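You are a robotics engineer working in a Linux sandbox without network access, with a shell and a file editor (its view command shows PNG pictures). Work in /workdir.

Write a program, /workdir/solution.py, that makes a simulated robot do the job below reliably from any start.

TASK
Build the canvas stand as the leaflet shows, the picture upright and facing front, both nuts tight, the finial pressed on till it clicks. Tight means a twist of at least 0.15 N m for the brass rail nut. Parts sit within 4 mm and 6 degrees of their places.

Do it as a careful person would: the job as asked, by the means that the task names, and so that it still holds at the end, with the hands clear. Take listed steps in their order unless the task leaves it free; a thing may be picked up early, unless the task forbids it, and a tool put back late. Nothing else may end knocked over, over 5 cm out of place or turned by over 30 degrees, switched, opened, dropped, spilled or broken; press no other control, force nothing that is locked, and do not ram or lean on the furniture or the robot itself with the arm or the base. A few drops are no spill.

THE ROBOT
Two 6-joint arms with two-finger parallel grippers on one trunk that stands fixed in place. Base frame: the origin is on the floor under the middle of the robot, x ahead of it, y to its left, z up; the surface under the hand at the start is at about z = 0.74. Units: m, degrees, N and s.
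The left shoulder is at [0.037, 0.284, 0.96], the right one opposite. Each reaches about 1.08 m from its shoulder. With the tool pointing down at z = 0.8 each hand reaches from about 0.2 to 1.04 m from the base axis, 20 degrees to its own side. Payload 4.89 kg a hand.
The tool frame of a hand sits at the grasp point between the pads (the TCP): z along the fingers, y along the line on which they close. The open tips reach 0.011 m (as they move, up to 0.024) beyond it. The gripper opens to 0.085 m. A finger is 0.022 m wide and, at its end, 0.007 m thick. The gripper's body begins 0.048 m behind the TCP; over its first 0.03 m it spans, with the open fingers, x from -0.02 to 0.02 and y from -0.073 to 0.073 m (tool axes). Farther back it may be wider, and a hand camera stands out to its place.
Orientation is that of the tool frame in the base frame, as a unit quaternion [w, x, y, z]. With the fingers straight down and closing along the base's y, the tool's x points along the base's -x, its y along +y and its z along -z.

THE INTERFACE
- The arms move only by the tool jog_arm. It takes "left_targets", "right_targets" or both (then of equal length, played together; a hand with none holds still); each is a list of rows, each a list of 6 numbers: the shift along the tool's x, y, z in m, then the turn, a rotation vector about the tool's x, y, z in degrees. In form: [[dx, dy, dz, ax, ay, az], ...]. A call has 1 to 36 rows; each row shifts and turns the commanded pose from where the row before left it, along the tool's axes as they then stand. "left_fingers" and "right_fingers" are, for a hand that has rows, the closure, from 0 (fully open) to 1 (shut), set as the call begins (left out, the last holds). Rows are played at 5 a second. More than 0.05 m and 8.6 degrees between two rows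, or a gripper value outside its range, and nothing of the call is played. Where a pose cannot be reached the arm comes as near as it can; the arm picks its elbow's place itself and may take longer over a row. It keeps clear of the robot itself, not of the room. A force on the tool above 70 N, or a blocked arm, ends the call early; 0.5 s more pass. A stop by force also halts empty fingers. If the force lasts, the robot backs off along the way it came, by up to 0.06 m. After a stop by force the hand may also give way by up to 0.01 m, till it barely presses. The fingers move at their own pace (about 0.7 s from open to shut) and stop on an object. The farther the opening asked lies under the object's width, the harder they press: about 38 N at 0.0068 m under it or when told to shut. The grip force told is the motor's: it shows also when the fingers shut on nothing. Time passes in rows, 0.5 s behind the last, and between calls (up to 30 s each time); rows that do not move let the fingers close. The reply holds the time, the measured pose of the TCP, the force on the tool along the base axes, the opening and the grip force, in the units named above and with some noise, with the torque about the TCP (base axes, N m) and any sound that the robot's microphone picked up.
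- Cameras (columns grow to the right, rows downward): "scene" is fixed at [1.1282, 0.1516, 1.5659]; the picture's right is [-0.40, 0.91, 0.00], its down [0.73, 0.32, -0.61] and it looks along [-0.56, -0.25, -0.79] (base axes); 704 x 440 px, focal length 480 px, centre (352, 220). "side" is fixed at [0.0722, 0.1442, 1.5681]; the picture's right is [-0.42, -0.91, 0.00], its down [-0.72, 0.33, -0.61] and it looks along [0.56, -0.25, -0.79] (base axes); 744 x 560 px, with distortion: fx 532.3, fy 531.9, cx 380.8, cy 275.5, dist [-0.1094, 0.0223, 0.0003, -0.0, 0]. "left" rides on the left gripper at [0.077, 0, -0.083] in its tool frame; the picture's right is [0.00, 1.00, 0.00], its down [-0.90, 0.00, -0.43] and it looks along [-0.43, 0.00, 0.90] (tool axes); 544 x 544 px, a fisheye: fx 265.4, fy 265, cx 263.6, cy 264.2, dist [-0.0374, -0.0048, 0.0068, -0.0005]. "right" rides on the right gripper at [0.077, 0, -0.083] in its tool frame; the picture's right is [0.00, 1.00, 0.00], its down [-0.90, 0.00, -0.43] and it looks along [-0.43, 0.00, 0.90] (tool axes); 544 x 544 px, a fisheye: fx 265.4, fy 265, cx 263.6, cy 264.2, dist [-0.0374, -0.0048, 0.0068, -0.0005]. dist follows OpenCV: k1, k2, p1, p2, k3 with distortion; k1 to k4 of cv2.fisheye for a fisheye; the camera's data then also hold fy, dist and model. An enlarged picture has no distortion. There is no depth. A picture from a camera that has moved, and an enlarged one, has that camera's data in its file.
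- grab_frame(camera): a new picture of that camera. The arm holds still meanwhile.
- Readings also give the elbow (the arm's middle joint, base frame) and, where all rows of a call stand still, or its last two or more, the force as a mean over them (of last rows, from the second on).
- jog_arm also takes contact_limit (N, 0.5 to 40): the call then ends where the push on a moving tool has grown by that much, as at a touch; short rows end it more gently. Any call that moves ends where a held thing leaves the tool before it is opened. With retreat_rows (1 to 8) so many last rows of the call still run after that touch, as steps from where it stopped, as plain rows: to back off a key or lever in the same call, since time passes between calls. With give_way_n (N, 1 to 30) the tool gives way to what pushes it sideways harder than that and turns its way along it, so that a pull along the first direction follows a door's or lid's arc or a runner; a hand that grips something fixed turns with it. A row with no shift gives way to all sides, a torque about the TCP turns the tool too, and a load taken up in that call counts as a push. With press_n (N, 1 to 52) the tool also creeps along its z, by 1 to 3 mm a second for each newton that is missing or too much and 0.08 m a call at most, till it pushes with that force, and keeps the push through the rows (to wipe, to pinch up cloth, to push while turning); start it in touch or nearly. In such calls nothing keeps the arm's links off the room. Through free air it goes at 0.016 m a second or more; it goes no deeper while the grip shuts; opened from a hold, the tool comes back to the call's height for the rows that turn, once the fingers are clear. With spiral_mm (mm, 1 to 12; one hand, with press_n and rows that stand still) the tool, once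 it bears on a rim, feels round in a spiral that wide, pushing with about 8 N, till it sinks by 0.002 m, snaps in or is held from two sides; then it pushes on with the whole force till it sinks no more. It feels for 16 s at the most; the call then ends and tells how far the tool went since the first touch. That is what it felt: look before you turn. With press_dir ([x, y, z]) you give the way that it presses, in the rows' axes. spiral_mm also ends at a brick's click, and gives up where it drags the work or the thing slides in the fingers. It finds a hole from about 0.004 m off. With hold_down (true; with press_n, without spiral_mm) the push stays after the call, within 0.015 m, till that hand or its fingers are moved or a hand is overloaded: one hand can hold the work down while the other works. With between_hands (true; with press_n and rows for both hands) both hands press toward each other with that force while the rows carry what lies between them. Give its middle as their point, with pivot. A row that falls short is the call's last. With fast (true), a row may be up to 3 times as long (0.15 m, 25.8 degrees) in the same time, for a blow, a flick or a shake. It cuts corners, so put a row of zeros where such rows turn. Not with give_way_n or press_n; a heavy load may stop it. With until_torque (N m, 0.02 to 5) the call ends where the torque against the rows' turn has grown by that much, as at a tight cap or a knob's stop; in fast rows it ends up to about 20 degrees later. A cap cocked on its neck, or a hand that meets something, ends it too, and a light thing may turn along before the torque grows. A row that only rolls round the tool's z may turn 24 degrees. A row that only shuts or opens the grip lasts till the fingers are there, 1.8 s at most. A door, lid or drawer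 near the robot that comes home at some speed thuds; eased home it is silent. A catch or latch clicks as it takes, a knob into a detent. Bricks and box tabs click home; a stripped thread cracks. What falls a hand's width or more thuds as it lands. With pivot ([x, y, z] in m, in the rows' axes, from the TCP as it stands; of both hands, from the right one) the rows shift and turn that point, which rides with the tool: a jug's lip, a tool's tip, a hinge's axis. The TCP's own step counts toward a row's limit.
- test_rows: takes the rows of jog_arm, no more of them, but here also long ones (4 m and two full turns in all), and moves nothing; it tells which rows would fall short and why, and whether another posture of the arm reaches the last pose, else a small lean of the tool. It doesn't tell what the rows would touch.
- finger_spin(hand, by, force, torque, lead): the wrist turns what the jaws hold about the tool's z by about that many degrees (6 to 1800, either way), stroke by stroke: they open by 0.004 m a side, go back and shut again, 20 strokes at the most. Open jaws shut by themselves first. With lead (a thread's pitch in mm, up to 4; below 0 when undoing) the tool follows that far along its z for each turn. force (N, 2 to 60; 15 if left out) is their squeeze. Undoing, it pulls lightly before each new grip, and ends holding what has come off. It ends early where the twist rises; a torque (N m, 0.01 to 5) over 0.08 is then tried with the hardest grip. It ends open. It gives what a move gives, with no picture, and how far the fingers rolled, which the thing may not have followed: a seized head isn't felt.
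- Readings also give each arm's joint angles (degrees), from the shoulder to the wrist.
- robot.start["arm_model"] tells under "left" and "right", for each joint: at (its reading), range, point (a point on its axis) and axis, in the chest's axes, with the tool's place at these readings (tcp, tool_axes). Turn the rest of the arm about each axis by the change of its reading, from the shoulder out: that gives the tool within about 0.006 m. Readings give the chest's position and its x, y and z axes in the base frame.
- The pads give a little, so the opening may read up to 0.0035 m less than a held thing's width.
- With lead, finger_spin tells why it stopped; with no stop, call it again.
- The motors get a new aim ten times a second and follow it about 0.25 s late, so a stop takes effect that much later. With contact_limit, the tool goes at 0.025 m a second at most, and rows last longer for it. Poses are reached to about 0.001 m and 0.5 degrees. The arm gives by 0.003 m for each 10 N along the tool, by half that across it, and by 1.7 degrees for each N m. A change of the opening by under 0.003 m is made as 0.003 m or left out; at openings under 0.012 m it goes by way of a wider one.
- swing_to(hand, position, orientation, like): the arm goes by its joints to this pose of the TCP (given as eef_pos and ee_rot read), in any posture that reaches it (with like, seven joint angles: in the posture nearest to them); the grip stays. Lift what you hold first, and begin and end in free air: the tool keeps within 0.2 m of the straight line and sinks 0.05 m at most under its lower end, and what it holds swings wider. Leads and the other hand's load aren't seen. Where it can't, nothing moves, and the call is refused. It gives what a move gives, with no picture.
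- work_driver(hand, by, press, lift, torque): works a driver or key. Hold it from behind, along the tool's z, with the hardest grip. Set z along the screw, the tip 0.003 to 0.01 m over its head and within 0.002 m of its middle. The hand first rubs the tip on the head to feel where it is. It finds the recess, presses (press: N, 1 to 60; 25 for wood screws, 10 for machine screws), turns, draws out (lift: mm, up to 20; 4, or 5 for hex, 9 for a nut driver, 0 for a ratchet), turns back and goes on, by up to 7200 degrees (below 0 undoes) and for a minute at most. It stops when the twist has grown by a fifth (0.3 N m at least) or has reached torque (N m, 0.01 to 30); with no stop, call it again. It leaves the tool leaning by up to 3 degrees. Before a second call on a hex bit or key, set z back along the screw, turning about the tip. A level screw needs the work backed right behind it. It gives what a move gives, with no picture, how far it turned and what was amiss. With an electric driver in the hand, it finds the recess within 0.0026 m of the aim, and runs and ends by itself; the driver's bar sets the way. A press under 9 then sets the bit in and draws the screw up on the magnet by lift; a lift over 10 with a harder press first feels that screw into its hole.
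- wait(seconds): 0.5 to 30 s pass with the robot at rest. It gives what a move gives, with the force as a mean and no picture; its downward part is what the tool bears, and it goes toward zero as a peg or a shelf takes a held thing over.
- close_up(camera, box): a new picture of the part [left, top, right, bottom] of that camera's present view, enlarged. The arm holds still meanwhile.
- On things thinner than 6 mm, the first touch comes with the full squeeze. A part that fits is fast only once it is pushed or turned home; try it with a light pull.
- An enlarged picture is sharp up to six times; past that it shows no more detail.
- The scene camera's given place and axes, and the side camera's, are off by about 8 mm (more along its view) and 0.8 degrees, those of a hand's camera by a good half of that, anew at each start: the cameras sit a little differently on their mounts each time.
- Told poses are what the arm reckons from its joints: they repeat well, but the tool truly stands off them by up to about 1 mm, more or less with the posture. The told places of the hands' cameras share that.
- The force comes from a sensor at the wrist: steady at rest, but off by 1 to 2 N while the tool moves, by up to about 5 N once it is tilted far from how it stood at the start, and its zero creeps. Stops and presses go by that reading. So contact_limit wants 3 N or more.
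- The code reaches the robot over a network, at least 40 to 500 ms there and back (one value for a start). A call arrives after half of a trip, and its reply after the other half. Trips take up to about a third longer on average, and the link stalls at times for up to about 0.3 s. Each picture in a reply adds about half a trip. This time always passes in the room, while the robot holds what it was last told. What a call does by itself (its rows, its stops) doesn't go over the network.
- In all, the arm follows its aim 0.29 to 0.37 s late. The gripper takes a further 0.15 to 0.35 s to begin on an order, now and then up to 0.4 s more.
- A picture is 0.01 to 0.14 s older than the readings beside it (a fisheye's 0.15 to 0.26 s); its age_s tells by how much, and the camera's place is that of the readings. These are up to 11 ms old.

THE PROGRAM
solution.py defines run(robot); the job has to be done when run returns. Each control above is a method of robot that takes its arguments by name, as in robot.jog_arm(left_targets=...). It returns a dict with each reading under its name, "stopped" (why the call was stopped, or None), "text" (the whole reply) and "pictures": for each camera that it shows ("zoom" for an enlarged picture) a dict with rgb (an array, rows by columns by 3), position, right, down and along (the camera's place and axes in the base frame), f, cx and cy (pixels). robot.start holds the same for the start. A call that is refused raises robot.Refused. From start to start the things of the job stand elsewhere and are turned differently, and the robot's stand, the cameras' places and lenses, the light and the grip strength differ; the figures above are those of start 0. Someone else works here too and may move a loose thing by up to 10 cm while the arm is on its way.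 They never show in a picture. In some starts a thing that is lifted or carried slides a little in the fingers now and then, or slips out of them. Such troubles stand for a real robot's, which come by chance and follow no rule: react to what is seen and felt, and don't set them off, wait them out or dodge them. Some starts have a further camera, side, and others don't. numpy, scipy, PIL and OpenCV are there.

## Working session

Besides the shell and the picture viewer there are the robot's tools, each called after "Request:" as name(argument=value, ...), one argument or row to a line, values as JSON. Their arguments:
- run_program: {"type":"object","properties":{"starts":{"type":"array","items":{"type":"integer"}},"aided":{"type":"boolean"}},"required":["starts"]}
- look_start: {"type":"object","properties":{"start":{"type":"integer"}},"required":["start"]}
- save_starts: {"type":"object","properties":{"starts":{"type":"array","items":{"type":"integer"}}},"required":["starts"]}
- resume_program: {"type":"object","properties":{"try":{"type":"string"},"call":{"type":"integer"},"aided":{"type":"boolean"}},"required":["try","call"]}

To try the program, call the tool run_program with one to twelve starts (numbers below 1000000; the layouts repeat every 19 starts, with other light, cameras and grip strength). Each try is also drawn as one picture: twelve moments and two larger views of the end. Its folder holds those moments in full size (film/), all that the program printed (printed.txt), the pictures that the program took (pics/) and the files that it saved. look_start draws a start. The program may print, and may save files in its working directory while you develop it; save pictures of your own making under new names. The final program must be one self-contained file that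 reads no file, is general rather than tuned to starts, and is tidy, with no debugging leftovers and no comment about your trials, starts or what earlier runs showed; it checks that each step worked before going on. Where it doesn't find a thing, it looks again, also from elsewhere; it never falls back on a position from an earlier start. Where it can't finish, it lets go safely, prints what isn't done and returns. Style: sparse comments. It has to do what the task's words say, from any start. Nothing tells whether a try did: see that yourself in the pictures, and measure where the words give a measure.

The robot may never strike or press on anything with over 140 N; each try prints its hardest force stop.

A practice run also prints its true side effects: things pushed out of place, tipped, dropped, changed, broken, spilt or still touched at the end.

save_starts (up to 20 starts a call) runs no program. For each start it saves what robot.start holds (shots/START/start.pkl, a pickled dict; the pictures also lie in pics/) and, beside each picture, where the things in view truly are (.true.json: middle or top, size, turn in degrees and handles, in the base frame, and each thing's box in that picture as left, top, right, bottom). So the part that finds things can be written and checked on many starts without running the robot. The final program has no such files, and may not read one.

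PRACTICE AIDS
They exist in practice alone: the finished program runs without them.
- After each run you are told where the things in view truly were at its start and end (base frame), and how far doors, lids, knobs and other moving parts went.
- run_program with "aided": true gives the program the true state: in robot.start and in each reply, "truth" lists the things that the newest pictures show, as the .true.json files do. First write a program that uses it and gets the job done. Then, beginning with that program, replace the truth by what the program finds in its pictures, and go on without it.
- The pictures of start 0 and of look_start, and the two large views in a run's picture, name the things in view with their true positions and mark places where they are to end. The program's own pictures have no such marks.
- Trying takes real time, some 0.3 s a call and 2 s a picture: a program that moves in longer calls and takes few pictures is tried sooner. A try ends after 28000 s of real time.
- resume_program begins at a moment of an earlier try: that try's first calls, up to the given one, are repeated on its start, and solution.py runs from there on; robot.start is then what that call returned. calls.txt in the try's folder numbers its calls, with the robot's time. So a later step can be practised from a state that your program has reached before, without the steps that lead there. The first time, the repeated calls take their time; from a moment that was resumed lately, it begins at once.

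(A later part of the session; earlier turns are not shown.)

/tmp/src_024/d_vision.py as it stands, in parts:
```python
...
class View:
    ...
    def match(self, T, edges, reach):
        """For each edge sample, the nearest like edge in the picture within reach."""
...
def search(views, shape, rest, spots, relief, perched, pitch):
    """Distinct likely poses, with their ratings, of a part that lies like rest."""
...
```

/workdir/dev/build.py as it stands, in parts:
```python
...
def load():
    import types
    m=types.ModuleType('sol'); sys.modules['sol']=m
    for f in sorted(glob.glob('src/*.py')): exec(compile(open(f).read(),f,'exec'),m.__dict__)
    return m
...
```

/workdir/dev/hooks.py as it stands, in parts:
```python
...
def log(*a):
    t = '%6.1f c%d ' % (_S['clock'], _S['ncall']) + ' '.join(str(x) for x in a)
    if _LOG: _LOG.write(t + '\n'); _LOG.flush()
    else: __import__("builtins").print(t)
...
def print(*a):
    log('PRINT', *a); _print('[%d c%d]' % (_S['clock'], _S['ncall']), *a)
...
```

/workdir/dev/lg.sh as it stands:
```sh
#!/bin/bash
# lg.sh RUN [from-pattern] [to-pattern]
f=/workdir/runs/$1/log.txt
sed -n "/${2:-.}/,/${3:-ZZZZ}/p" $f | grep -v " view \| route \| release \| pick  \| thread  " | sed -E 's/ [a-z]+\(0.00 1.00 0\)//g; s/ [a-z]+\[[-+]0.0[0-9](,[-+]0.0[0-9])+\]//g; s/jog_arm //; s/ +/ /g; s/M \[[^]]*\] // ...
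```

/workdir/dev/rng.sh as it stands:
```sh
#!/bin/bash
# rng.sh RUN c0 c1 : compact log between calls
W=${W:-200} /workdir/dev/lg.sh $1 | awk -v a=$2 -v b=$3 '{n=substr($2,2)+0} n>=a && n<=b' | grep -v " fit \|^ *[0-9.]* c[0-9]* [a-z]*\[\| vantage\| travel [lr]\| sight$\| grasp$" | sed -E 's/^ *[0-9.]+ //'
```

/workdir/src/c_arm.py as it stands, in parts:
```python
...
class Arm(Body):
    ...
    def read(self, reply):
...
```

```bash
cd /workdir && W=230 dev/rng.sh 024_start144 361 420
```

```text
c361 l 7 d [ -0. -0. -70.] -> [483.3 -11.3 816.1] F [ 0.4 -1.7 -2.7] w 30.0/0 
c361 set_down
c361 plan mast left cost 0.8 w 22 at [ 0. -22.5 242.6] z [-0.5 -0.1 -0.9] cam [-0.9 -0.2 0.5] skew 0 stop False
c362 l 1 d [0 0 0] {'left_fingers': 0.64} -> [483.4 -11.3 816.2] F [ 0.5 -1.6 -2.7] w 30.0/0 
c363 l 31 d [139.1 256.4 95.8] -> [759.6 41.3 828.8] F [ 0.9 0.6 -1.9] w 30.0/0 
c364 refit 162 views [126] mast(0.88 0.86 67) by [-1.2 -0.2 0.1 0. -0. 0.1]
c365 l 10 d [ 0.7 1.3 41.6] {'lim': 8} -> [738.1 37.1 793.1] F [ 1.2 0.4 -1.7] w 30.0/0 
c366 refit 163 views [127] mast(0.52 0.03 33) by [ 5.5 13.1 0. -0. -0. 0. ]
c367 l 7 d [-6.9 12.6 23.9] {'lim': 5} -> [730.4 48. 769.9] F [ 0.5 1.1 -1.4] w 30.0/0 
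c368 l 1 d [0 0 0] {'left_fingers': 0.82} -> [730.2 47.9 769.7] F [ 0.4 1.2 -1.5] w 22.0/25 
c369 l 5 d [ 27.6 0.3 -47.6] -> [730. 48.1 824.3] F [ 1.4 0.3 -2.8] w 22.0/25 
c370 l 22 d [-103.1 -346.7 -232.6] -> [ 666.4 -197.5 1222.7] F [-1.2 2.6 -6.2] w 22.0/25 
c371 r 12 d [ 81.5 284.3 232.3] -> [ 583.4 -281.1 1069.2] F [ 1. 0.1 -1.2] w 34.0/0 
c372 l 1 d [-1.4 -0.2 1.4] -> [ 666.3 -199.9 1222.3] F [-0.9 2.7 -6.2] w 22.0/25 
c374 refit 165 views [128, 129] mast(0.56 0.17 48) by [ 1.9 0.1 1.1 0. -0.8 -0.1]
c374 measure True seat->part [ -2.41 5.2 219.92 1.49 0.07 0.22] slid [-2.4 0.1 -1.2 0.1 1.2 -0.1] foot [ 664.7 -109.9 -0.3]
c375 l 3 d [ 6.6 -2. 5.1] {'lim': 9} -> [ 664.8 -199.8 1215.3] F [-0.6 2.7 -5.9] w 22.0/24 
c377 refit 168 views [130, 131] mast(0.60 0.23 49) by [-2.2 -0. -0.8 -0. 0.4 -0. ]
c377 measure True seat->part [ -0.12 0.56 215.46 0.5 -0.03 0.25] slid [ 0. 0.1 0.7 0.1 1.4 -0.1] foot [ 664.9 -110.3 -1.1]
c377 approach
c378 l 6 d [ 9.7 -0.1 7.7] {'lim': 9} -> [ 664.5 -198.9 1204. ] F [-0.4 2.7 -5.1] w 22.0/25 
c380 refit 171 views [132, 133] mast(0.62 0.34 53) by [ 3.2 0. -0.8 0. -0.8 -0. ]
c380 measure True seat->part [ -0.38 2.86 200.12 0.18 0.17 -0.31] slid [-1.6 0.1 -0.5 0.1 1.9 -0.1] foot [ 664.7 -109.4 0.5]
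c381 l 2 d [ 0.3 0.2 -2.3] -> [ 665.6 -197. 1204.6] F [-1. 1.6 -5.2] w 22.0/24 
c382 l 8 d [ 6.5 -0. 4. ] {'lim': 6} -> [ 666. -195.8 1197.1] F [-1.4 2.5 -5.7] w 22.0/25 
c383 l 36 d [91.1 -1. 56. ] {'lim': 9} -> [ 665.4 -184.2 1134.7] F [ 0.2 2. -4.1] w 22.0/25 row 25 TOUCH
c385 refit 174 views [134, 135] mast(0.66 0.34 45) by [ 0.8 0. -0.4 0. -0.2 -0. ]
c385 measure True seat->part [ -0.2 -2.13 129.19 -1.21 0.06 0.01] slid [-2. 0.1 -0.7 0. 1. 0.1] foot [ 664.2 -110.7 -0.2]
c386 l 1 d [-5.9 0. -3.7] -> [ 664.9 -185.8 1141.2] F [-1.5 3. -5.7] w 22.0/26 
c387 l 20 d [49.6 0.4 26.7] {'lim': 9} -> [ 664.8 -183.8 1134.9] F [-1.1 2.4 -4.7] w 22.0/25 row 6 TOUCH
c389 refit 177 views [136, 137] mast(0.66 0.34 44) by [ 0.6 -0. -0.1 -0. -0.2 0. ]
c389 measure True seat->part [ -0. -2.57 128.56 -0.9 0.14 -0.01] slid [-2.6 0.1 -1.1 0. 0.9 0.1] foot [ 663.9 -110.7 0.1]
c390 l 1 d [-5.9 0. -3.7] -> [ 664.5 -185.3 1141.3] F [-0.9 2.1 -6. ] w 22.0/25 
c391 l 20 d [47.6 0.6 27.8] {'lim': 9} -> [ 664.7 -183.9 1135.3] F [-0.6 1.7 -4.5] w 22.0/25 row 6 TOUCH
c393 refit 180 views [138, 139] mast(0.66 0.24 42) by [-0.3 -0. 0.5 0. 0.1 0. ]
c393 measure True seat->part [ -0.36 -2.32 128.61 -1.04 0.18 -0.03] slid [-2.5 0.1 -0.9 -0. 0.8 0.2] foot [ 663.7 -111.4 -0.2]
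c394 l 1 d [-5.9 0. -3.7] -> [ 665.1 -184.9 1141.4] F [-0.6 2.6 -6.5] w 22.0/25 
c395 l 20 d [48.9 -0.4 26.6] {'lim': 9} -> [ 664.5 -183.2 1134.6] F [-1.2 1.9 -4.7] w 22.0/25 row 6 TOUCH
c397 refit 183 views [140, 141] mast(0.66 0.24 43) by [-0. 0. 0.5 -0. 0.1 -0. ]
c397 measure True seat->part [ -0.13 -2.5 128.29 -0.91 0.18 0.04] slid [-2.7 0.1 -1. -0. 0.7 0.2] foot [ 664. -111.3 -0.2]
c398 l 1 d [-6. 0. -3.7] -> [ 664.2 -184.7 1141.1] F [-0.6 2.3 -5.8] w 22.0/25 
c399 l 20 d [48.2 -0.2 26.8] {'lim': 9} -> [ 664.7 -182.1 1134.7] F [-1.4 1.9 -4.4] w 22.0/25 row 6 TOUCH
c401 refit 186 views [142, 143] mast(0.68 0.25 42) by [ 0.4 -0. 0.9 -0. 0.3 0. ]
c401 measure True seat->part [ 0.41 -2.17 128.88 -0.56 -0.01 -0.01] slid [-2.4 0.1 -0.5 0. 0.5 0.1] foot [ 664.3 -110.3 -0.3]
c402 l 1 d [-6. 0. -3.6] -> [ 664.8 -185.2 1141.7] F [-0.8 2.7 -6.9] w 22.0/25 
c403 l 20 d [49. 1.2 27.6] {'lim': 9} -> [ 664.6 -183.1 1134.8] F [-0.4 2.2 -5. ] w 22.0/25 row 6 TOUCH
c405 refit 189 views [144, 145] mast(0.66 0.26 41) by [ 0.1 0. 1. -0. 0.3 -0. ]
c405 measure True seat->part [ -0.46 -2.25 129.05 -0.61 -0.02 -0.15] slid [-2.3 0.1 -0.4 0. 0.3 0.1] foot [ 664.1 -110.2 -0.4]
c406 l 1 d [-6. 0. -3.6] -> [ 664.7 -184.7 1140.8] F [-1.4 2.6 -5.4] w 22.0/25 
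c407 l 20 d [47.5 -0.4 28.9] {'lim': 9} -> [ 664.3 -182.7 1134.6] F [-0.4 2.2 -3.9] w 22.0/25 row 6 TOUCH
c409 refit 192 views [146, 147] mast(0.61 0.05 34) by [-2.3 0. -2.8 -0. 1.2 0. ]
c409 measure True seat->part [ 0.07 -2.04 129.38 -0.36 0.07 -0.05] slid [-2. 0.1 0.1 -0. 0.2 0.2] foot [ 664.1 -109.9 -0.4]
c410 l 1 d [-6. 0. -3.6] -> [ 665. -184.3 1141.2] F [-0.5 2. -5.9] w 22.0/25 
c411 l 20 d [49.5 -0.4 27.1] {'lim': 9} -> [ 664.7 -182.3 1134.5] F [-0.2 1.8 -4.1] w 22.0/25 row 6 TOUCH
c413 refit 195 views [148, 149] mast(0.59 0.05 34) by [-0.7 -0. -0.1 -0. -0. 0. ]
c413 measure True seat->part [ -0.32 -2.09 129.37 -0.35 0.04 -0.21] slid [-2.1 0.1 -0. -0. 0.1 0.1] foot [ 664. -109.9 -0.3]
c414 l 1 d [-6. 0. -3.5] -> [ 664.5 -183.8 1141.4] F [-0.8 2.1 -5.7] w 22.0/25 
c415 l 20 d [48.5 -0.3 28.8] {'lim': 9} -> [ 664.3 -182.4 1134.6] F [-0.3 2. -4.5] w 22.0/25 row 6 TOUCH
c417 refit 198 views [150, 151] mast(0.61 0.00 33) by [ 0.4 0. 1.1 0. 0.3 -0. ]
c417 measure True seat->part [ 0.05 -2.01 129.4 -0.39 0.04 -0.24] slid [-1.9 0.1 0.2 -0.1 -0.1 0.2] foot [ 664.4 -110. -0.4]
c418 l 1 d [-6. 0. -3.5] -> [ 664.9 -183.9 1141.1] F [-0.6 3.1 -6.4] w 22.0/25 
c418 !! thread Trouble the mast does not go in
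c418 PRINT Setback: the mast does not go in
c419 l 22 d [-73.2 0.3 -42.9] {'lim': 15} -> [ 665.4 -198.8 1224.6] F [-0.1 1.7 -6.3] w 22.0/25 
c420 l 22 d [160.1 339.9 221.5] -> [728.9 51. 823.6] F [ 1.8 0.1 -2.1] w 22.0/25 
```

```bash
cd /workdir/runs/024_start144 && ls | grep "^f1[67]" | head -40; ls film | head -20; python3 - <<'E' | tail
import cv2,pickle,numpy as np
ims=[]
for k in (127,134,135,132,133,126):
    d=pickle.load(open('v%03d.pkl'%k,'rb'))
    im=cv2.imdecode(d['picture']['png'],1)[...,::-1]
    ims.append(cv2.resize(im,(600,600)))
cv2.imwrite('/tmp/a.jpg',np.vstack([np.hstack(ims[:3]),np.hstack(ims[3:])]))
E
```

```text
f160_125.jpg
f161_125.jpg
f162_126.jpg
f163_127.jpg
f164_128.jpg
f164_129.jpg
f166_128.jpg
f166_129.jpg
f167_130.jpg
f167_131.jpg
f169_130.jpg
f169_131.jpg
f170_132.jpg
f170_133.jpg
f172_132.jpg
f172_133.jpg
f173_134.jpg
f173_135.jpg
f175_134.jpg
f175_135.jpg
f176_136.jpg
f176_137.jpg
f178_136.jpg
f178_137.jpg
f179_138.jpg
f179_139.jpg
00_0s.png
01_56s.png
02_86s.png
03_167s.png
04_237s.png
05_294s.png
06_416s.png
07_520s.png
08_812s.png
09_1175s.png
10_1304s.png
11_1468s.png
```

View /tmp/a.jpg

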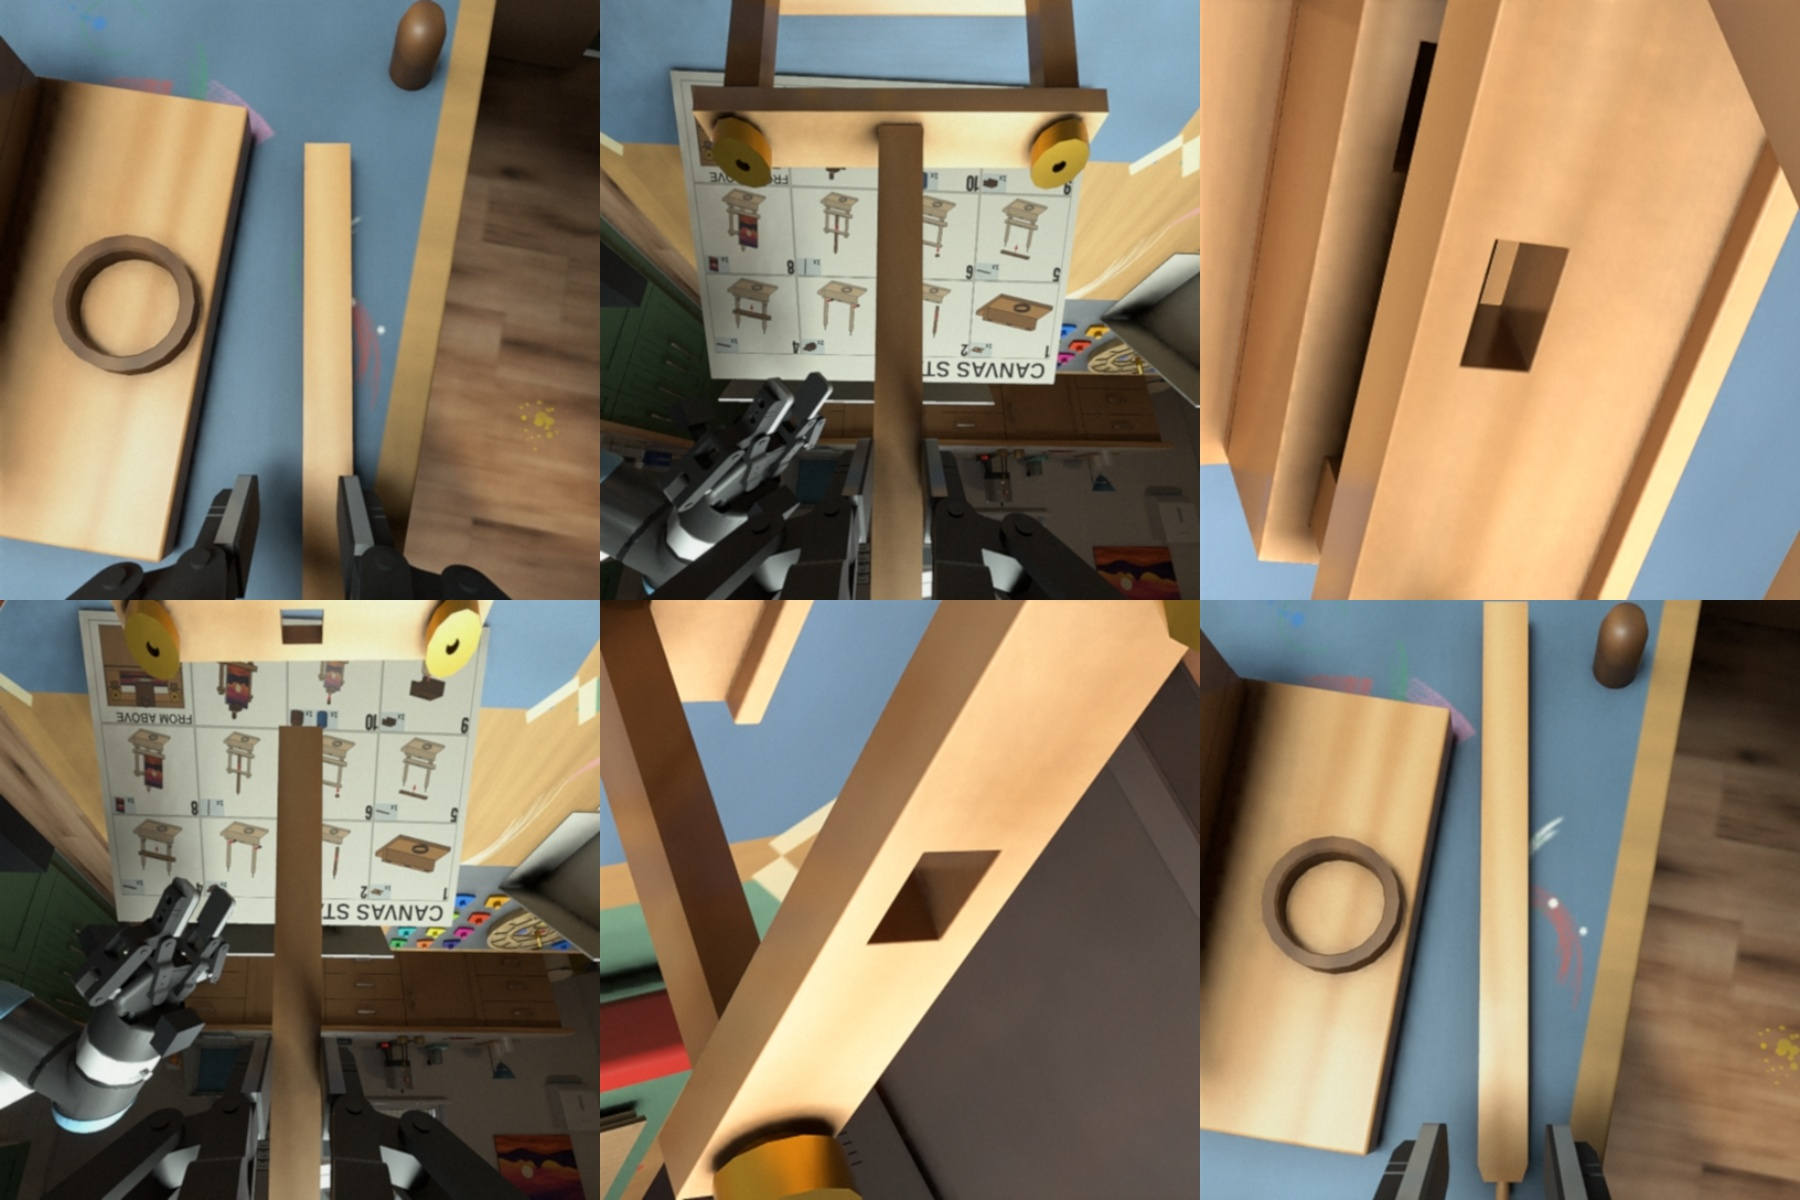

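```bash
cd /workdir && cat > /tmp/sights.py <<'E'
import glob,re,collections
rows=[]
for f in sorted(glob.glob('runs/02[1-4]_start*/log.txt')):
    L=open(f).read().split('\n')
    for i,l in enumerate(L):
        if re.match(r'\s*[\d.]+ c\d+ sight ',l):
            j=i-1
            m=re.search(r'refit (\d+) views \[(\d+)\] (\w+)\(([-\d.]+) ([-\d.]+) (\d+)\) by (\[.*\])',L[j])
            if m: rows.append((m[3],float(m[4]),float(m[5]),int(m[6]),f.split('/')[1],m[2],m[7]))
print(len(rows))
for r in sorted(rows,key=lambda r:r[2]):
    if r[2]<0.33: print(r)
E
python3 /tmp/sights.py | tail -90
```

```text
1352
('mast', 0.81, 0.0, 34, '021_start101', '131', '[ 0.9  0.   0.6 -0.   0.   0.1]')
('mast', 0.78, 0.0, 28, '021_start101', '132', '[-0.2  0.   0.3 -0.   0.   0. ]')
('mast', 0.8, 0.0, 32, '021_start95', '130', '[ 0.1  0.   0.2 -0.  -0.  -0. ]')
('mast', 0.8, 0.0, 32, '021_start97', '131', '[-0.2 -0.   0.2 -0.   0.   0. ]')
('mast', 0.81, 0.0, 34, '021_start99', '136', '[-0.2  0.   0.1 -0.   0.   0. ]')
('mast', 0.81, 0.0, 34, '022_start103', '127', '[-0.5 -0.   0.3 -0.   0.  -0.1]')
('mast', 0.79, 0.0, 30, '022_start103', '128', '[ 0.2  0.   0.1 -0.  -0.   0. ]')
('canvas', 0.85, 0.0, 46, '022_start103', '148', '[-0.1  0.  -0.  -0.  -0.   0. ]')
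('mast', 0.73, 0.0, 22, '022_start104', '117', '[-0.1  0.   0.   0.  -0.   0. ]')
('mast', 0.85, 0.0, 46, '022_start109', '118', '[-0.3  0.   0.2 -0.  -0.   0. ]')
('mast', 0.83, 0.0, 40, '022_start109', '119', '[-0.  0.  0.  0.  0.  0.]')
('mast', 0.8, 0.0, 32, '022_start111', '134', '[-0.  0.  0.  0.  0.  0.]')
('canvas', 0.85, 0.0, 46, '022_start111', '154', '[ 0.1 -0.  -0.  -0.  -0.   0. ]')
('mast', 0.82, 0.0, 36, '022_start120', '126', '[-0.1 -0.   0.4 -0.   0.   0. ]')
('mast', 0.79, 0.0, 30, '022_start120', '127', '[-0.1  0.   0.1  0.  -0.  -0. ]')
('mast', 0.82, 0.0, 36, '022_start129', '128', '[ 1.  -0.   0.2 -0.  -0.  -0. ]')
('mast', 0.8, 0.0, 32, '022_start129', '129', '[ 0.2 -0.   0.  -0.  -0.   0. ]')
('mast', 0.82, 0.0, 36, '022_start129', '132', '[ 0.4 -0.  -0.1  0.  -0.   0. ]')
('mast', 0.8, 0.0, 32, '022_start129', '133', '[-0.1  0.   0.  -0.   0.   0. ]')
('mast', 0.68, 0.0, 26, '023_start114', '147', '[-0.   0.2 -0.  -0.   0.  -0. ]')
('mast', 0.8, 0.0, 32, '023_start117', '116', '[-0.3 -0.   0.   0.  -0.  -0. ]')
('mast', 0.81, 0.0, 34, '023_start118', '136', '[ 0. -0.  0. -0.  0.  0.]')
('mast', 0.81, 0.0, 42, '023_start119', '108', '[ 0.1 -0.   0.2 -0.1  0.  -0. ]')
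('mast', 0.83, 0.0, 38, '023_start121', '133', '[ 0.1  0.   0.4 -0.  -0.  -0. ]')
('mast', 0.67, 0.0, 24, '023_start121', '134', '[-12.7  -0.8   0.    0.   -0.    0. ]')
('canvas', 0.86, 0.0, 48, '023_start121', '158', '[ 1.4  0.3 -0.  -0.   0.  -0.1]')
('canvas', 0.74, -0.0, 46, '023_start121', '170', '[ 0.   0.1 -0.1 -0.3  2.1 -0. ]')
('canvas', 0.82, -0.0, 46, '023_start121', '171', '[ 0.   0.   0.2 -0.1  0.9  0.1]')
('mast', 0.86, 0.0, 48, '023_start128', '144', '[-0.5  0.   0.3 -0.  -0.   0. ]')
('mast', 0.85, 0.0, 44, '023_start128', '145', '[ 0.1 -0.   0.   0.   0.   0. ]')
('mast', 0.8, 0.0, 32, '024_start133', '127', '[-0.1  0.   0.  -0.  -0.  -0. ]')
('mast', 0.81, 0.0, 34, '024_start134', '137', '[ 0.2  0.   0.  -0.   0.  -0. ]')
('canvas', 0.86, 0.0, 48, '024_start136', '142', '[ 0.3 -0.1 -0.   0.  -0.   0.1]')
('mast', 0.8, 0.0, 32, '024_start137', '128', '[ 0.1 -0.   0.  -0.  -0.   0. ]')
('canvas', 0.84, 0.0, 47, '024_start139', '140', '[ 1.  -0.2 -0.  -0.   0.  -0.2]')
('mast', 0.83, 0.0, 38, '024_start140', '126', '[-0.7 -0.   0.4 -0.   0.  -0. ]')
('mast', 0.81, 0.0, 34, '024_start140', '127', '[ 0.1  0.   0.  -0.   0.   0. ]')
('mast', 0.83, 0.0, 40, '024_start140', '131', '[-0.  -0.   0.4 -0.1  0.  -0. ]')
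('mast', 0.81, 0.0, 34, '024_start140', '132', '[-0.1 -0.   0.  -0.   0.  -0. ]')
('canvas', 0.84, 0.0, 47, '024_start140', '151', '[ 0.9  0.2 -0.  -0.   0.  -0.1]')
('canvas', 0.85, 0.0, 53, '024_start140', '167', '[-0.6  0.1 -0.3 -0.4 -0.1 -0.1]')
('canvas', 0.81, -0.0, 44, '024_start140', '168', '[-0.   0.   0.1  0.   1.1  0.2]')
('canvas', 0.85, 0.0, 46, '024_start143', '146', '[ 0.2  0.1 -0.   0.   0.   0.2]')
('canvas', 0.83, 0.0, 45, '024_start143', '147', '[-0.2 -0.1 -0.  -0.  -0.  -0. ]')
('mast', 0.79, 0.0, 38, '024_start144', '155', '[-0.   0.2 -0.  -0.   0.   0.1]')
('mast', 0.85, 0.0, 46, '024_start147', '116', '[-0.8  0.   0.5 -0.  -0.   0. ]')
('mast', 0.83, 0.0, 38, '024_start147', '117', '[ 0.1 -0.   0.   0.   0.   0. ]')
('canvas', 0.86, 0.0, 48, '024_start149', '145', '[ 0.6 -0.2 -0.  -0.   0.   0.1]')
('canvas', 0.86, 0.0, 48, '024_start149', '146', '[ 0.4 -0.1 -0.   0.  -0.   0. ]')
('mast', 0.85, 0.0, 46, '024_start150', '118', '[ 0.3  0.   0.   0.  -0.  -0. ]')
('canvas', 0.86, 0.0, 48, '024_start150', '137', '[-0.4 -0.  -0.  -0.  -0.  -0.2]')
('mast', 0.69, 0.01, 25, '022_start106', '121', '[-0.1  0.2 -0.3  0.1  0.   0. ]')
('mast', 0.67, 0.01, 24, '023_start124', '97', '[ 0.2 -0.  -0.   0.   0.  -0. ]')
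('mast', 0.79, 0.01, 30, '023_start124', '109', '[ -2.  -12.3   0.5   0.1  -0.    0. ]')
('mast', 0.76, 0.01, 29, '023_start124', '118', '[-0.5 -0.2 -0.2  0.  -0.   0. ]')
('mast', 0.73, 0.01, 27, '023_start124', '126', '[ 0.3  0.3 -0.1  0.  -0.   0.1]')
('mast', 0.78, 0.01, 29, '024_start143', '92', '[ 0.1 -0.6 -0.   0.  -0.  -0. ]')
('mast', 0.52, 0.03, 33, '024_start144', '127', '[ 5.5 13.1  0.  -0.  -0.   0. ]')
('finial', 0.78, 0.07, 35, '021_start100', '209', '[-0.1 -0.1  0.3 -0.5  0.5 -0. ]')
('finial', 0.76, 0.08, 35, '021_start100', '213', '[ 0.1 -0.2 -0.3  0.3 -0.3 -0. ]')
('finial', 0.83, 0.1, 38, '021_start100', '212', '[-0.1 -0.  -0.  -0.8 -0.6  0. ]')
('finial', 0.83, 0.11, 38, '021_start100', '208', '[ 0.4 -0.2  0.4 -0.4 -0.7  0. ]')
('canvas', 0.85, 0.12, 93, '024_start137', '152', '[ 0.6 -1.9  0.1 -0.   0.  -0.1]')
('canvas', 0.85, 0.13, 95, '021_start99', '156', '[ 0.6 -2.2 -0.4 -0.1  0.1  0.1]')
('canvas', 0.9, 0.27, 94, '022_start120', '162', '[ 1.4 -0.8 -0.8 -0.2 -0.6 -0.2]')
('nut', 0.84, 0.28, 52, '021_start99', '132', '[-0.3  0.2  0.7  0.9  0.9  0. ]')
('nut', 0.84, 0.28, 52, '021_start99', '133', '[-0.1 -0.2  0.6  0.3 -0.   0. ]')
('nut', 0.87, 0.29, 54, '021_start99', '129', '[-0.1  0.2 -0.2  0.1 -0.5 -0. ]')
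('nut', 0.84, 0.3, 52, '021_start99', '130', '[ 0.4 -0.   0.   0.  -0.2 -0. ]')
('canvas', 0.89, 0.32, 87, '022_start120', '163', '[ 0.1 -0.  -0.4  0.  -0.1  0. ]')
```

```bash
cd /workdir && cat /tmp/slips.py; python3 /tmp/slips.py | tail -70 | cut -c1-200
```

```text
import re,glob,sys
for f in sorted(glob.glob('/workdir/runs/02[1-9]_*/log.txt')+glob.glob('/workdir/runs/03*/log.txt')):
    L=open(f).read().split('\n'); plan=None; forced=False
    for i,l in enumerate(L):
        if re.search(r' c\d+ (plan|regrip) ',l) and '!!' not in l: plan=l.split()[3]; forced=False
        if 'FORCED' in l: forced=True
        if 'PRINT Setback: the part left' in l:
            j=max(k for k in range(i) if 'jog_arm' in L[k]); pos=re.search(r'-> (\[[^]]*\])',L[j]).group(1)
            end=next((k for k in range(i,len(L)) if re.search(r' (refind|recover) ',L[k])),len(L))
            loc=[x for x in L[i:end] if ' locate '+plan in x]
            r=re.search(r'\(.*',loc[-1]).group(0) if loc else ''
            print(f.split('/')[3],'F' if forced else 'real',plan,re.sub(' +',' ',pos),'->',re.sub(' +',' ',r)[:110],len(loc))
021_start100 real peg [720.5 -98. 865.6] -> (0.70 0.62 80) [ 698.9 -201.1 746.7] [-0.0, -0.0, 1.0] [ 1. 0. -0.] 0.7s 1
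021_start100 real peg [741.8 -69.2 789.4] -> (0.69 0.56 72) [739.5 -77.4 746.8] [-0.0, -0.0, 1.0] [ 1. 0. -0.] 0.7s 1
021_start100 real mast [512.8 -8.4 824.3] -> (0.63 0.53 132) [429. -45.8 746.1] [-0.39, 0.92, -0.0] [-0. 1. 0.] 4.0s 1
021_start96 real nut [598.6 -20.3 822.4] -> (0.87 0.92 86) [599.1 -20.6 747.7] [1.0, 0.0, 0.0] [-0. -0. 1.] 0.9s 1
021_start99 real ledge [ 349.9 -146.4 1029.4] -> (0.94 0.87 517) [ 384.2 -132.7 751.7] [0.03, -1.0, 0.0] [-0. -0. 1.] 1.5s 1
022_start104 real peg [772.1 20.8 777.1] -> (0.79 0.76 81) [779.4 7.4 746.8] [-0.0, -0.0, 1.0] [ 1. -0. -0.] 1.1s 1
022_start107 real nut [526.5 35.4 873. ] -> (0.80 0.86 90) [503.1 52.6 746.9] [-1.0, -0.0, -0.0] [ 0. -0. -1.] 1.3s 1
022_start108 real nut [714.7 5.3 995.1] -> (0.00 0.00 0) None None None 0.0s 9
022_start108 real nut [543.5 -14. 972.8] -> (0.00 0.00 0) None None None 0.0s 10
022_start115 real upright [ 847.4 -145.4 824.6] -> (0.90 0.93 156) [ 827.4 -145.7 748.8] [0.0, 0.0, 1.0] [1. 0. 0.] 1.9s 1
022_start120 real peg [767.6 123.3 813.4] -> (0.70 0.65 80) [750.5 121.9 746.7] [-0.0, -0.0, 1.0] [ 1. 0. -0.] 1.0s 1
022_start120 real rail [969.6 91.5 825.2] -> (0.97 0.99 252) [968.7 24.7 747.2] [0.09, 1.0, -0.0] [-0. -0. 1.] 2.0s 1
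022_start129 real peg [707.4 -53.3 839.9] -> (0.70 0.53 74) [ 746.9 -119.8 746.3] [0.0, -0.0, 1.0] [1. 0. 0.] 0.9s 1
022_start129 real mast [ 801.6 -169.6 823.2] -> (0.84 0.71 160) [ 803.8 -102.2 745.4] [1.0, -0.08, -0.0] [0. 1. 0.] 3.3s 1
023_start105 F peg [568.5 -49.5 821.7] -> (0.77 0.67 119) [547.6 -46.4 747.3] [-0.32, -0.19, 0.93] [0.9 0.4 0. ] 2.1s 2
023_start114 F ledge [ 761. -123. 1031.5] -> (0.94 0.88 748) [ 787.1 -119.9 765.3] [1.0, -0.07, -0.03] [-0. 0. 1.] 4.2s 2
023_start114 F rail [ 666.2 -276.3 1035.9] -> (0.91 0.86 389) [ 791.8 -254.2 761.7] [-0.96, -0.29, 0.02] [ 0. -0. 1.] 3.4s 2
023_start114 F nut [625.3 -17.5 822.9] -> (0.90 0.90 139) [625.1 -17.7 747.8] [1.0, -0.0, 0.0] [-0. -0. 1.] 1.3s 2
023_start114 F nut [ 517.7 -260.9 1063.2] -> (0.93 0.88 148) [ 537.4 -222. 846. ] [1.0, -0.02, -0.01] [-0. 0.1 1. ] 3.4s 2
023_start116 real upright [ 751.1 -109.3 813.9] -> (0.90 0.72 326) [ 750.4 -106.1 746.4] [1.0, -0.02, 0.0] [0. 1. 0.] 2.5s 2
023_start116 F peg [635.9 63.3 857.4] -> (0.77 0.69 111) [661.8 25.5 747.5] [-0.0, 0.0, 1.0] [1. 0. 0.] 1.0s 2
023_start116 F ledge [ 430.8 -82.2 1007.8] -> (0.42 0.36 276) [295. -2.7 751.8] [0.42, 0.91, 0.0] [-0. -0. 1.] 118.6s 7
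023_start117 real upright [794.9 57.4 823.2] -> (0.93 0.86 291) [791.9 62.7 746.6] [1.0, -0.04, 0.0] [-0. 1. -0.] 2.4s 2
023_start117 F ledge [ 611.6 -20.5 1037.5] ->  0
023_start118 F peg [645.9 -6.7 813.7] -> (0.86 0.87 138) [639.7 5.3 758.5] [1.0, 0.0, -0.0] [-0. -0. 1.] 0.9s 2
023_start118 real peg [706.6 -43.6 820.5] -> (0.79 0.74 121) [735.7 -91.4 746.9] [-0.0, 0.0, 1.0] [1. 0. 0.] 0.8s 2
023_start118 F ledge [ 320.3 -144.7 1025.4] -> (0.96 0.95 748) [ 332. -139.3 751.5] [0.33, -0.94, -0.0] [ 0. -0. 1.] 4.9s 2
023_start118 real nut [ 360.1 -121.7 822.2] -> (0.91 0.94 137) [ 360.9 -122.4 747.1] [1.0, 0.0, -0.0] [-0. -0. 1.] 1.1s 2
023_start119 F ledge [ 556.1 -215.6 1035.4] ->  0
023_start121 real peg [804.3 62.9 778. ] -> (0.81 0.74 123) [804. 73. 747.] [-0.0, -0.0, 1.0] [ 1. 0. -0.] 1.0s 2
023_start121 F peg [483.3 138.6 822.1] -> (0.82 0.78 120) [459.3 128.6 747.1] [0.0, -0.0, 1.0] [ 1. -0. -0.] 1.0s 2
023_start121 real ledge [429.9 -9.9 836. ] -> (0.98 0.97 705) [433.7 -11.5 751.5] [0.06, -1.0, -0.0] [0. 0. 1.] 5.6s 2
023_start122 F upright [ 657.2 -43. 1002.1] -> (0.69 0.46 284) [742.1 -97.2 752.4] [-0.68, -0.48, -0.56] [-0.6 0.8 0. ] 3.7s 2
023_start122 F peg [755.4 15.5 821.4] -> (0.83 0.76 123) [751.8 2.1 747.4] [-0.0, 0.0, 1.0] [ 1. 0. -0.] 1.0s 2
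023_start122 F ledge [ 530.3 -77.9 1055. ] -> (0.94 0.91 709) [ 614.2 -133.7 794.5] [-0.86, 0.43, 0.25] [ 0.3 -0.3 0.9] 8.8s 2
023_start122 real ledge [ 588.2 -141.6 1055.7] -> (0.89 0.79 670) [ 631.2 -189.6 771.9] [-1.0, -0.04, 0.04] [0. 0.6 0.8] 9.3s 2
023_start123 F rail [ 922.5 249.2 1017.2] -> (0.36 0.11 121) [441.7 68.6 786.1] [-0.96, -0.06, 0.26] [0.3 0.9 0.2] 58.7s 6
023_start124 F ledge [ 480.1 -109.6 835.2] -> (0.97 0.96 839) [ 505. -109.8 751.4] [0.0, -1.0, 0.0] [ 0. -0. 1.] 5.6s 2
023_start125 real peg [831.8 -56.6 780.6] -> (0.79 0.76 122) [832.5 -55.4 746.5] [0.0, -0.0, 1.0] [ 1. -0. 0.] 0.8s 2
023_start125 F nut [ 702.1 -159.5 1026.6] -> (0.84 0.77 138) [ 662.4 -135.6 849.8] [-0.23, 0.15, 0.96] [1. 0.3 0.1] 3.2s 2
024_start136 real peg [721.9 162.6 821.9] -> (0.83 0.81 116) [703.1 122.1 747.7] [0.0, 0.0, 1.0] [1. 0. 0.] 1.2s 2
024_start136 real rail [930.9 166.1 823.4] -> (0.91 0.90 405) [931.9 117.8 747.7] [-0.02, 1.0, -0.0] [-0. 0. 1.] 3.4s 2
024_start136 real pot [411.2 122.9 816.5] -> (0.89 0.86 318) [420.6 93.3 765. ] [1.0, 0.0, -0.0] [-0. -0. 1.] 1.3s 2
024_start140 real mast [890.8 87.5 813. ] -> (0.93 0.87 255) [896.5 -4.7 744.7] [1.0, 0.07, 0.0] [-0. 1. 0.] 2.6s 2
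```

```bash
cd /workdir && cat dev/drops.py; cat dev/fuzz.py; ls runs | sed 's/_start/ /' | awk '{a[$1]=a[$1]" "$2} END{for(k in a) print k, a[k]}' | sort
```

```text
# ---- dev: forced drops, to practise recoveries
_DP = globals().get('DROP', 0.25); _SPARE = globals().get('SPARE', ('canvas',))
_g0 = Job.grasp
def _grasp(self, move):
    _g0(self, move)
    rng = _S.setdefault('rng', np.random.default_rng(int(self.robot.start['pictures']['left']['rgb'].sum() + 1000 * abs(self.foot.T[0, 3]))))
    seen = _S.setdefault('dropped', [])
    key = next(i for i, s in enumerate(self.seats) if not s.part)
    _S['drop'] = None
    if key not in seen and move.part.shape.name not in _SPARE and not move.stroke and move.part.parent is not self.foot:
        seen.append(key)
        if rng.random() < (_DP[move.part.shape.name] if isinstance(_DP, dict) else _DP): _S['drop'] = int(rng.integers(2, 30))
Job.grasp = _grasp
_p0 = Arm.play
def _play(self, poses, **options):
    if self.held and _S.get('drop') is not None and not options:
        if _S['drop'] < len(poses):
            i, _S['drop'] = _S['drop'], None
            if i: _p0(self, poses[:i])
            log('FORCED DROP', self.held.shape.name, self.held.middle)
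            _p0(self, (poses[i:] + poses[-1:] * 4)[:4], **{self.name + '_fingers': float(np.clip(1 - (self.width + 6) / 85.5, 0, 1))})
            return _p0(self, poses[i + 4:] or poses[-1:])
        _S['drop'] -= len(poses)
    return _p0(self, poses, **options)
Arm.play = _play
"""control-flow fuzz with stubbed vision"""
import sys; sys.path.insert(0,'/workdir/dev')
from off import *
import random, traceback, faulthandler; faulthandler.dump_traceback_later(int(os.environ.get("DUMP",9999)),exit=True)
k,seed,p=int(sys.argv[1]),int(sys.argv[2]),float(sys.argv[3]); rnd=random.Random(seed)
LF=open('/tmp/fuzz%d.log'%seed,'w'); m.log=lambda *a:print(*a,file=LF,flush=True)
class R(Mock):
    class Refused(Exception): pass
    def jog_arm(s,**kw):
        c=s.cell; s.r['stopped']=None; s.r['text']=''
        for a in c.arms:
            if a.name+'_targets' not in kw: continue
            rows=kw[a.name+'_targets']
            if 'contact_limit' in kw:
                if a.held and getattr(c,'cur',None):
                    seat=c.cur; T=a.T; n=0
                    for r in rows:
                        T2=T@m.twist(np.array(r)*np.repeat([1000,1],3)); P=(T2@a.held.T)[:3,3]
                        near=m.norm(P-seat.pose[:3,3])<20
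                        if near and (seat.pose[:3,3]-P)@seat.inward<-0.5 or (m.carry(T2@a.held.T,a.held.shape.corners)[:,2].min()<739): 
                            s.r['stopped']='touch'
                            if seat.shape.name=='finial' and near and rnd.random()>3*p: s.r['text']='heard: snap'
                            break
                        T=T2; n+=1
                    rows=rows[:n] or [[0]*6]
                if rnd.random()<p: rows=rows[:max(1,len(rows)//2)]; s.r['stopped']='touch'
            kw[a.name+'_targets']=rows
        Mock.jog_arm(s,**kw)
        for a in c.arms:
            if a.name+'_fingers' in kw:
                w=85.5*(1-kw[a.name+'_fingers']); closing=w<a.width-3
                grip=closing and sys._getframe().f_back and any(f.name=='grasp' for f in traceback.extract_stack()) and abs(a.width-w-15)<1.5 and rnd.random()>p
                s.r[a.name+'_gripper_width']=(w+7*grip)/1000; s.r[a.name+'_grasp_force']=30.*grip
            elif a.held and rnd.random()<p/5: s.r[a.name+'_gripper_width']=0.0
        return s.r
    def wait(s,**k): return s.r
    def finger_spin(s,hand,**k):
        s.r['stopped']='the twist at the wrist rose to the torque asked for' if rnd.random()<.35 else None; return s.r
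r=R(k); c=m.Job(r); r.cell=c; from_truth(c,k)
if not any(t.shape.name=='block' for t in c.things):
    cv=[t for t in c.things if t.shape.name=='canvas'][0]; c.things.append(m.Thing(m.SHAPES['block'],cv.T@m.shift(0,0,-8),c.table))
c.mat=m.box((-338,338),(-157,157),(-1,1),m.shift(c.foot.T[0,3],c.foot.T[1,3]+42,0)@m.turn(0,0,180))
c.clutter[0]=m.box((-230,300),(110,350),(0,270),c.things[1].T); c.fence(); c.slack=np.array([.5,.5,.5,.06,.06,.06])
home={id(t):(t.shape,t.T.copy()) for t in c.things}
class V:
    id=0
    def __init__(s,arm,tools): s.arm,s.tools,s.told=arm,tools,arm.T; s.camera=arm.lens.pose
    def visible(s,t,a): return [0]*rnd.choice([0,30,60])
    def prepare(s,k): pass
    def project(s,p): return np.array(p)
    def inside(s,p): return np.array([rnd.random()>.2])
def look(self,*targets):
    tools={a:m.Body(a.T) for a in self.arms}
    for a,pts in targets: a.window(pts)
    return [V(a,tools) for a,_ in targets]
m.Cell.look=look
def sc(): return m.Score(np.float64(.3),np.float64(.1),np.int64(10)) if rnd.random()<p else m.Score(np.float64(.8),np.float64(.8),np.int64(90))
def fit(views,things,knobs,around,*a):
    for kn in knobs: kn.value()
    return {t:sc() for t in things}
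def refit(views,knobs,around,starts=()):
    kn=knobs[0]; s=sc()
    if m.sure(s) and kn.body.parent is c.foot and rnd.random()>p: kn.body.T=kn.start
    return s
m.fit,m.refit=fit,refit; m.spot=lambda views,knob,span=3:knob.body.T; m.picture=lambda v,cv:(rnd.random()<.6,rnd.random()<.5 or True)
def locate(self,shape,views,area,known,tumbled=False,pitch=4):
    if shape.name=='foot': return m.Thing(shape,self.foot.T,self.table),sc()
    for sh,T in home.values():
        if sh is shape and not any(t.shape is shape and m.norm(t.middle-m.carry(self.table.T@T,shape.middle))<10 for t in known): return m.Thing(shape,T,self.table),sc()
    return None,m.Score(0,0,0)
m.Cell.locate=locate
c.survey=lambda:None
_st=m._step
def step(self,seat): self.cur=seat; t=time.time(); _st(self,seat); print('  done',seat.shape.name,'%.0fs'%(time.time()-t),flush=True)
m.Job.step=step
m.Job=lambda robot:c
m._print=lambda *a:print('  ',*a,flush=True)
m._run(r)

002  17
003  17
004  0
005  0
007  3
008  3
009  22 3 41
010  0 1 10 14 2 5
011  5
012  0 10 14 5
013  0 10 14 5
014  0
015  0
016  0
017  0
018  0
019  0
020  20 26 31 33 36 60
021  100 101 95 96 97 99
022  103 104 106 107 108 109 111 112 113 115 120 129
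023  105 114 116 117 118 119 121 122 123 124 125 128
024  133 134 136 137 139 140 143 144 147 149 150
```

```bash
cd /workdir && awk 'length>120{print FILENAME": "FNR": "length}' src/*.py | wc -l; awk 'length>120{print FILENAME":"FNR":"$0}' src/*.py | cut -c5-; grep -c '"""' src/*.py; python3 -c "import pyflakes" ; python3 -c "import pycodestyle"; python3 -c "import black"
```

```text
55
b_parts.py:25:            solids.append(box((-wide, wide), (-thick, thick), (-3, norm(b - a) + 3), frame(a, b - a, np.cross(b - a, X))))
b_parts.py:87:                    self.line(start, heading(a) * r1 + z1 * Z, heading(a - 7.5, slope), heading(a + 7.5, slope), SAME, True, count)
b_parts.py:89:                    self.line(start, heading(a + 15) * r0 + z0 * Z, heading(a + 7.5, below), heading(a + 7.5, slope), SAME, True, 1)
b_parts.py:113:            T = frame(centre, across * (back @ across) - back, across) @ turn(0, 0, side) @ shift(0, 0, 8 - fingertip(width))
b_parts.py:155:    s.solids += [box((24.5, 29.5), (-11, 11), (PLATE, 24), shift(0, -56.1, 0) @ turn(0, 0, a)) for a in range(0, 360, 45)]
b_parts.py:161:    s.loft([(rectangle(2 * w - 4, 2 * d - 4), 0), (rectangle(2 * w, 2 * d), 2), (rectangle(2 * w, 2 * d), taper), (rectangle(*neck), level)])
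b_parts.py:281:    s.solids = [box((-26, 26), (-41, 15), (0, 18)), box((-26, 26), (-41, -35), (-7, 2)), box((-26, 26), (9, 15), (-7, 2))]
b_parts.py:337:        """Notes how the part lies: its upward direction, the height of its middle, and whether something props it up."""
b_parts.py:339:        self.perched = abs(self.level - carry(self.shape.rests[self.shape.nearest(self.up)], self.shape.middle)[2]) > 1.5
c_arm.py:144:            near = moved(self.posture(ends)[0][:, None] @ twist(rng.normal(0, (70, 70, 70, 18, 18, 30), (count, 6))), 60 * Z)
c_arm.py:145:            nodes = np.r_[lifted, self.trail[-10:], [self.rest], self.solve(near), np.clip(rng.normal(mix, 18), *JOINT_RANGE.T)]
d_vision.py:98:        """Maps the depth of the known things, and the distance to the edges, by direction, that they don't account for."""
d_vision.py:111:        rays = carry(self.camera, np.pad((pixels.reshape(-1, 2) - self.centre) / self.f, ((0, 0), (0, 1)), constant_values=1))
d_vision.py:116:            np.uint8((edges == 0) | (np.abs((sector - 22.5 * k + 90) % 180 - 90) > 20)), cv2.DIST_L2, 3) for k in range(8)])
d_vision.py:161:        slopes = np.array(list(itertools.product(*(rises[np.abs(rises) < 0.8 * r] / r for r in np.abs(points).max(0)[:2]))))
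d_vision.py:165:            needs = self.heights[cells(spots)[:, None] + cells(carry(R, points))] - np.float32(points[:, 2] - balls[:, 3]).clip(0)
d_vision.py:217:        self.body.T = self.start @ self.pivot @ twist(np.clip(self.value(), -times * self.sigma, times * self.sigma)) @ inv(self.pivot)
d_vision.py:236:    return Knob(thing, play * np.r_[1, 1, 1, np.degrees(0.7 / levers) * [1, 1, bool(shape.spins)]], shift(*shape.middle))
d_vision.py:280:            change = np.linalg.solve(J.T @ (J * w[:, None]) + np.diag(sigma ** -2), J.T @ (w * miss) - prior / sigma ** 2)
d_vision.py:307:    leaps = [thing.T @ knob.pivot @ twist(s * v) @ inv(knob.pivot) for v in np.diag(knob.sigma)[knob.sigma > 1.4] for s in (2, -2)]
e_cell.py:3:ROBOT = [box((-150, 180), (-600, 600), (0, 790)), rod((0, 0, 700), (0, 0, 1800), 70), box((-900, -260), (-2000, 2000), (0, 3000))]
e_cell.py:149:            score = fit(near, [thing], [free(thing)] + slack, known, pitch * np.array([1.2, 0.8, 0.5, 0.3, 0.25]))[thing]
e_cell.py:224:        points, ranges = np.r_[carry(thing.pose, thing.shape.corners), ball(thing.middle, 35)], 140 + thing.shape.radius * np.array([1.5, 2.2, 3])
e_cell.py:231:        return self.locate(thing.shape, views, box((-24, 24), (-24, 24), (-1, 1), shift(*thing.middle[:2], 0)), self.things, tumbled)
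e_cell.py:253:        for way, half, count in ((Z, 225, 4), (heading(90, 70), 420, 3), (heading(90, 55), 280, 4), (heading(180, 60), 360, 4)):
e_cell.py:255:                views = [self.inspect(patch(carry(self.table.T @ area.T, (x, 0, 0)), half), (470, 420, 530), along(way), aim=18)
e_cell.py:281:                            box((-900, 900), (y, y + 900), (0, 110), T), box((x0 - 900, x0 - 130), (-900, 900), (0, 270), T)]
f_plan.py:4:Move = namedtuple('Move', 'cost arm part grip spin skew stop stroke', defaults=[np.inf, None, None, None, SAME, 0, None, None])
f_plan.py:22:    def __init__(self, foot, name, nominal, rims, anchors=(), way=-Z, play=(1, 1, 1, 1.5, 1.5, 1.5), touch=6, push=10, sag=(0, 0)):
f_plan.py:80:    ledge, rail = (Seat(foot, name, level(0, 0, z), rims, [a for u, x in zip(uprights, sides) for a in guided(u, 0, rims[-1], x=x)],
f_plan.py:83:    nuts = [Seat(foot, 'nut', level(x, 0, RAIL_LEVEL + 14), [11], guided(u, -50, 11), play=(0.4, 0.4, 1, 1, 1, 0), touch=4, push=4)
f_plan.py:89:    clamp = Seat(foot, 'clamp', level(0, 0, CLAMP_LEVEL), [42, 32], guided(mast, 0, 32), touch=4, push=3, sag=(2.2, -0.8))
f_plan.py:91:    finial = Seat(foot, 'finial', level(0, 0, MAST_LEVEL), [10], guided(mast, -50, 10), play=(0.4, 0.4, 1, 1.5, 1.5, 0), push=22)
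f_plan.py:111:                    gaps[alive] = np.minimum(gaps[alive], arm.room(q[k, alive], gripper_balls(width + extra), solids + [self.top(12)]))
f_plan.py:127:                tips = [np.einsum('nij,nj->ni', tools[:, :3], [(x, side * (w / 2 - 1), 23.5, 1) for w in widths]) for x in (-9, 9)]
f_plan.py:149:        return clearance([*self.standing(part), *barred], points, part.shape.balls[:, 3], 50), mat.distance(points).max(1)
f_plan.py:153:        rests, rng, count = [r for r, k in zip(part.shape.rests, part.shape.ranks) if k == rank], np.random.default_rng(seed), 3000
f_plan.py:173:                pairs = [(on, stop) for on, stop in zip(self.cheapest(part, stops[n:n + 20], onward), stops[n:]) if on.arm]
f_plan.py:195:        spots = part.middle + np.outer((0, 0.4, -0.4), length) * np.ptp(carry(part.pose, part.shape.corners) @ length) / 2
f_plan.py:196:        tools = np.array([frame(part.surface(spot, Z) + 11 * bool(tilt) * heading(a, tilt), heading(a, tilt - 90), side * heading(a + 90))
f_plan.py:204:                    return Move(0, arm, part, Grip(inv(part.pose) @ tool, 0, 0), stop=moved(part.pose, distance * heading(azimuth)))
f_plan.py:209:        mast = next((t for t in self.things if t.shape.name == 'mast' and t.parent is self.table and t is not part), None)
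f_plan.py:219:                blocked = np.where(np.min([self.berth(mast, poses)[0] for poses in sweep], 0) > 5, 0.1 * np.arange(len(starts)), np.inf)
f_plan.py:220:                costs = {arm: np.max([self.grip_costs(arm, mast, poses, grips) for poses in sweep], 0) + blocked[:, None] for arm in self.arms}
f_plan.py:222:            move = self.by_stop(mast, {arm: costs[arm].min(0) for arm in self.arms}, dict.fromkeys(self.arms, 0), seed, barred)
f_plan.py:229:        """The next move toward the seat: straight there, by way of a stop, or one that makes the part easier to get at."""
g_job.py:15:    return np.nanmedian((r + b - 2 * g) / total) > 0.12, np.nanmedian(((b - g) / total)[4:]) > np.nanmedian(((b - g) / total)[:2])
g_job.py:129:        points, side = patch(centre, 130 + part.shape.radius), unit((centre - self.things[1].middle) * [1, 1, 0] + 150 * Z)
g_job.py:131:        area, self.things = box((-140, 140), (-140, 140), (-1, 1), shift(*centre[:2], 0)), [t for t in self.things if t is not part]
g_job.py:155:        """Corrects the poses of the knob's part, the foot and the guiding seats' parts; tells whether the stand was seen."""
g_job.py:198:        views = self.look((arm, np.r_[points, carry(part.pose, part.shape.corners)]), *[(self.watcher, points)] * bool(self.watcher))
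g_job.py:306:                views = [self.inspect(points, 150 + seat.shape.radius * np.array([1.2, 1.8, 2.6]), along(way), ignore=[part])]
g_job.py:318:                 for cost, g in zip(self.grip_costs(arm, part, [part.pose, seat.pose], grips, -seat.inward, 10).sum(0), grips)]
g_job.py:336:                canvas.T = canvas.T @ shift(*canvas.shape.middle) @ turn(0, 180 * (not upright), 0) @ turn(0, 0, 180 * behind)
g_job.py:346:            foot, score = self.locate(self.foot.shape, [view], area, [t for t in self.things if t not in self.stand()], pitch=6)
src/a_geometry.py:11
src/b_parts.py:11
src/c_arm.py:11
src/d_vision.py:20
src/e_cell.py:14
src/f_plan.py:18
src/g_job.py:23Traceback (most recent call last):
  File "<string>", line 1, in <module>
    import pyflakes
ModuleNotFoundError: No module named 'pyflakes'
Traceback (most recent call last):
  File "<string>", line 1, in <module>
    import pycodestyle
ModuleNotFoundError: No module named 'pycodestyle'
Traceback (most recent call last):
  File "<string>", line 1, in <module>
    import black
ModuleNotFoundError: No module named 'black'
```

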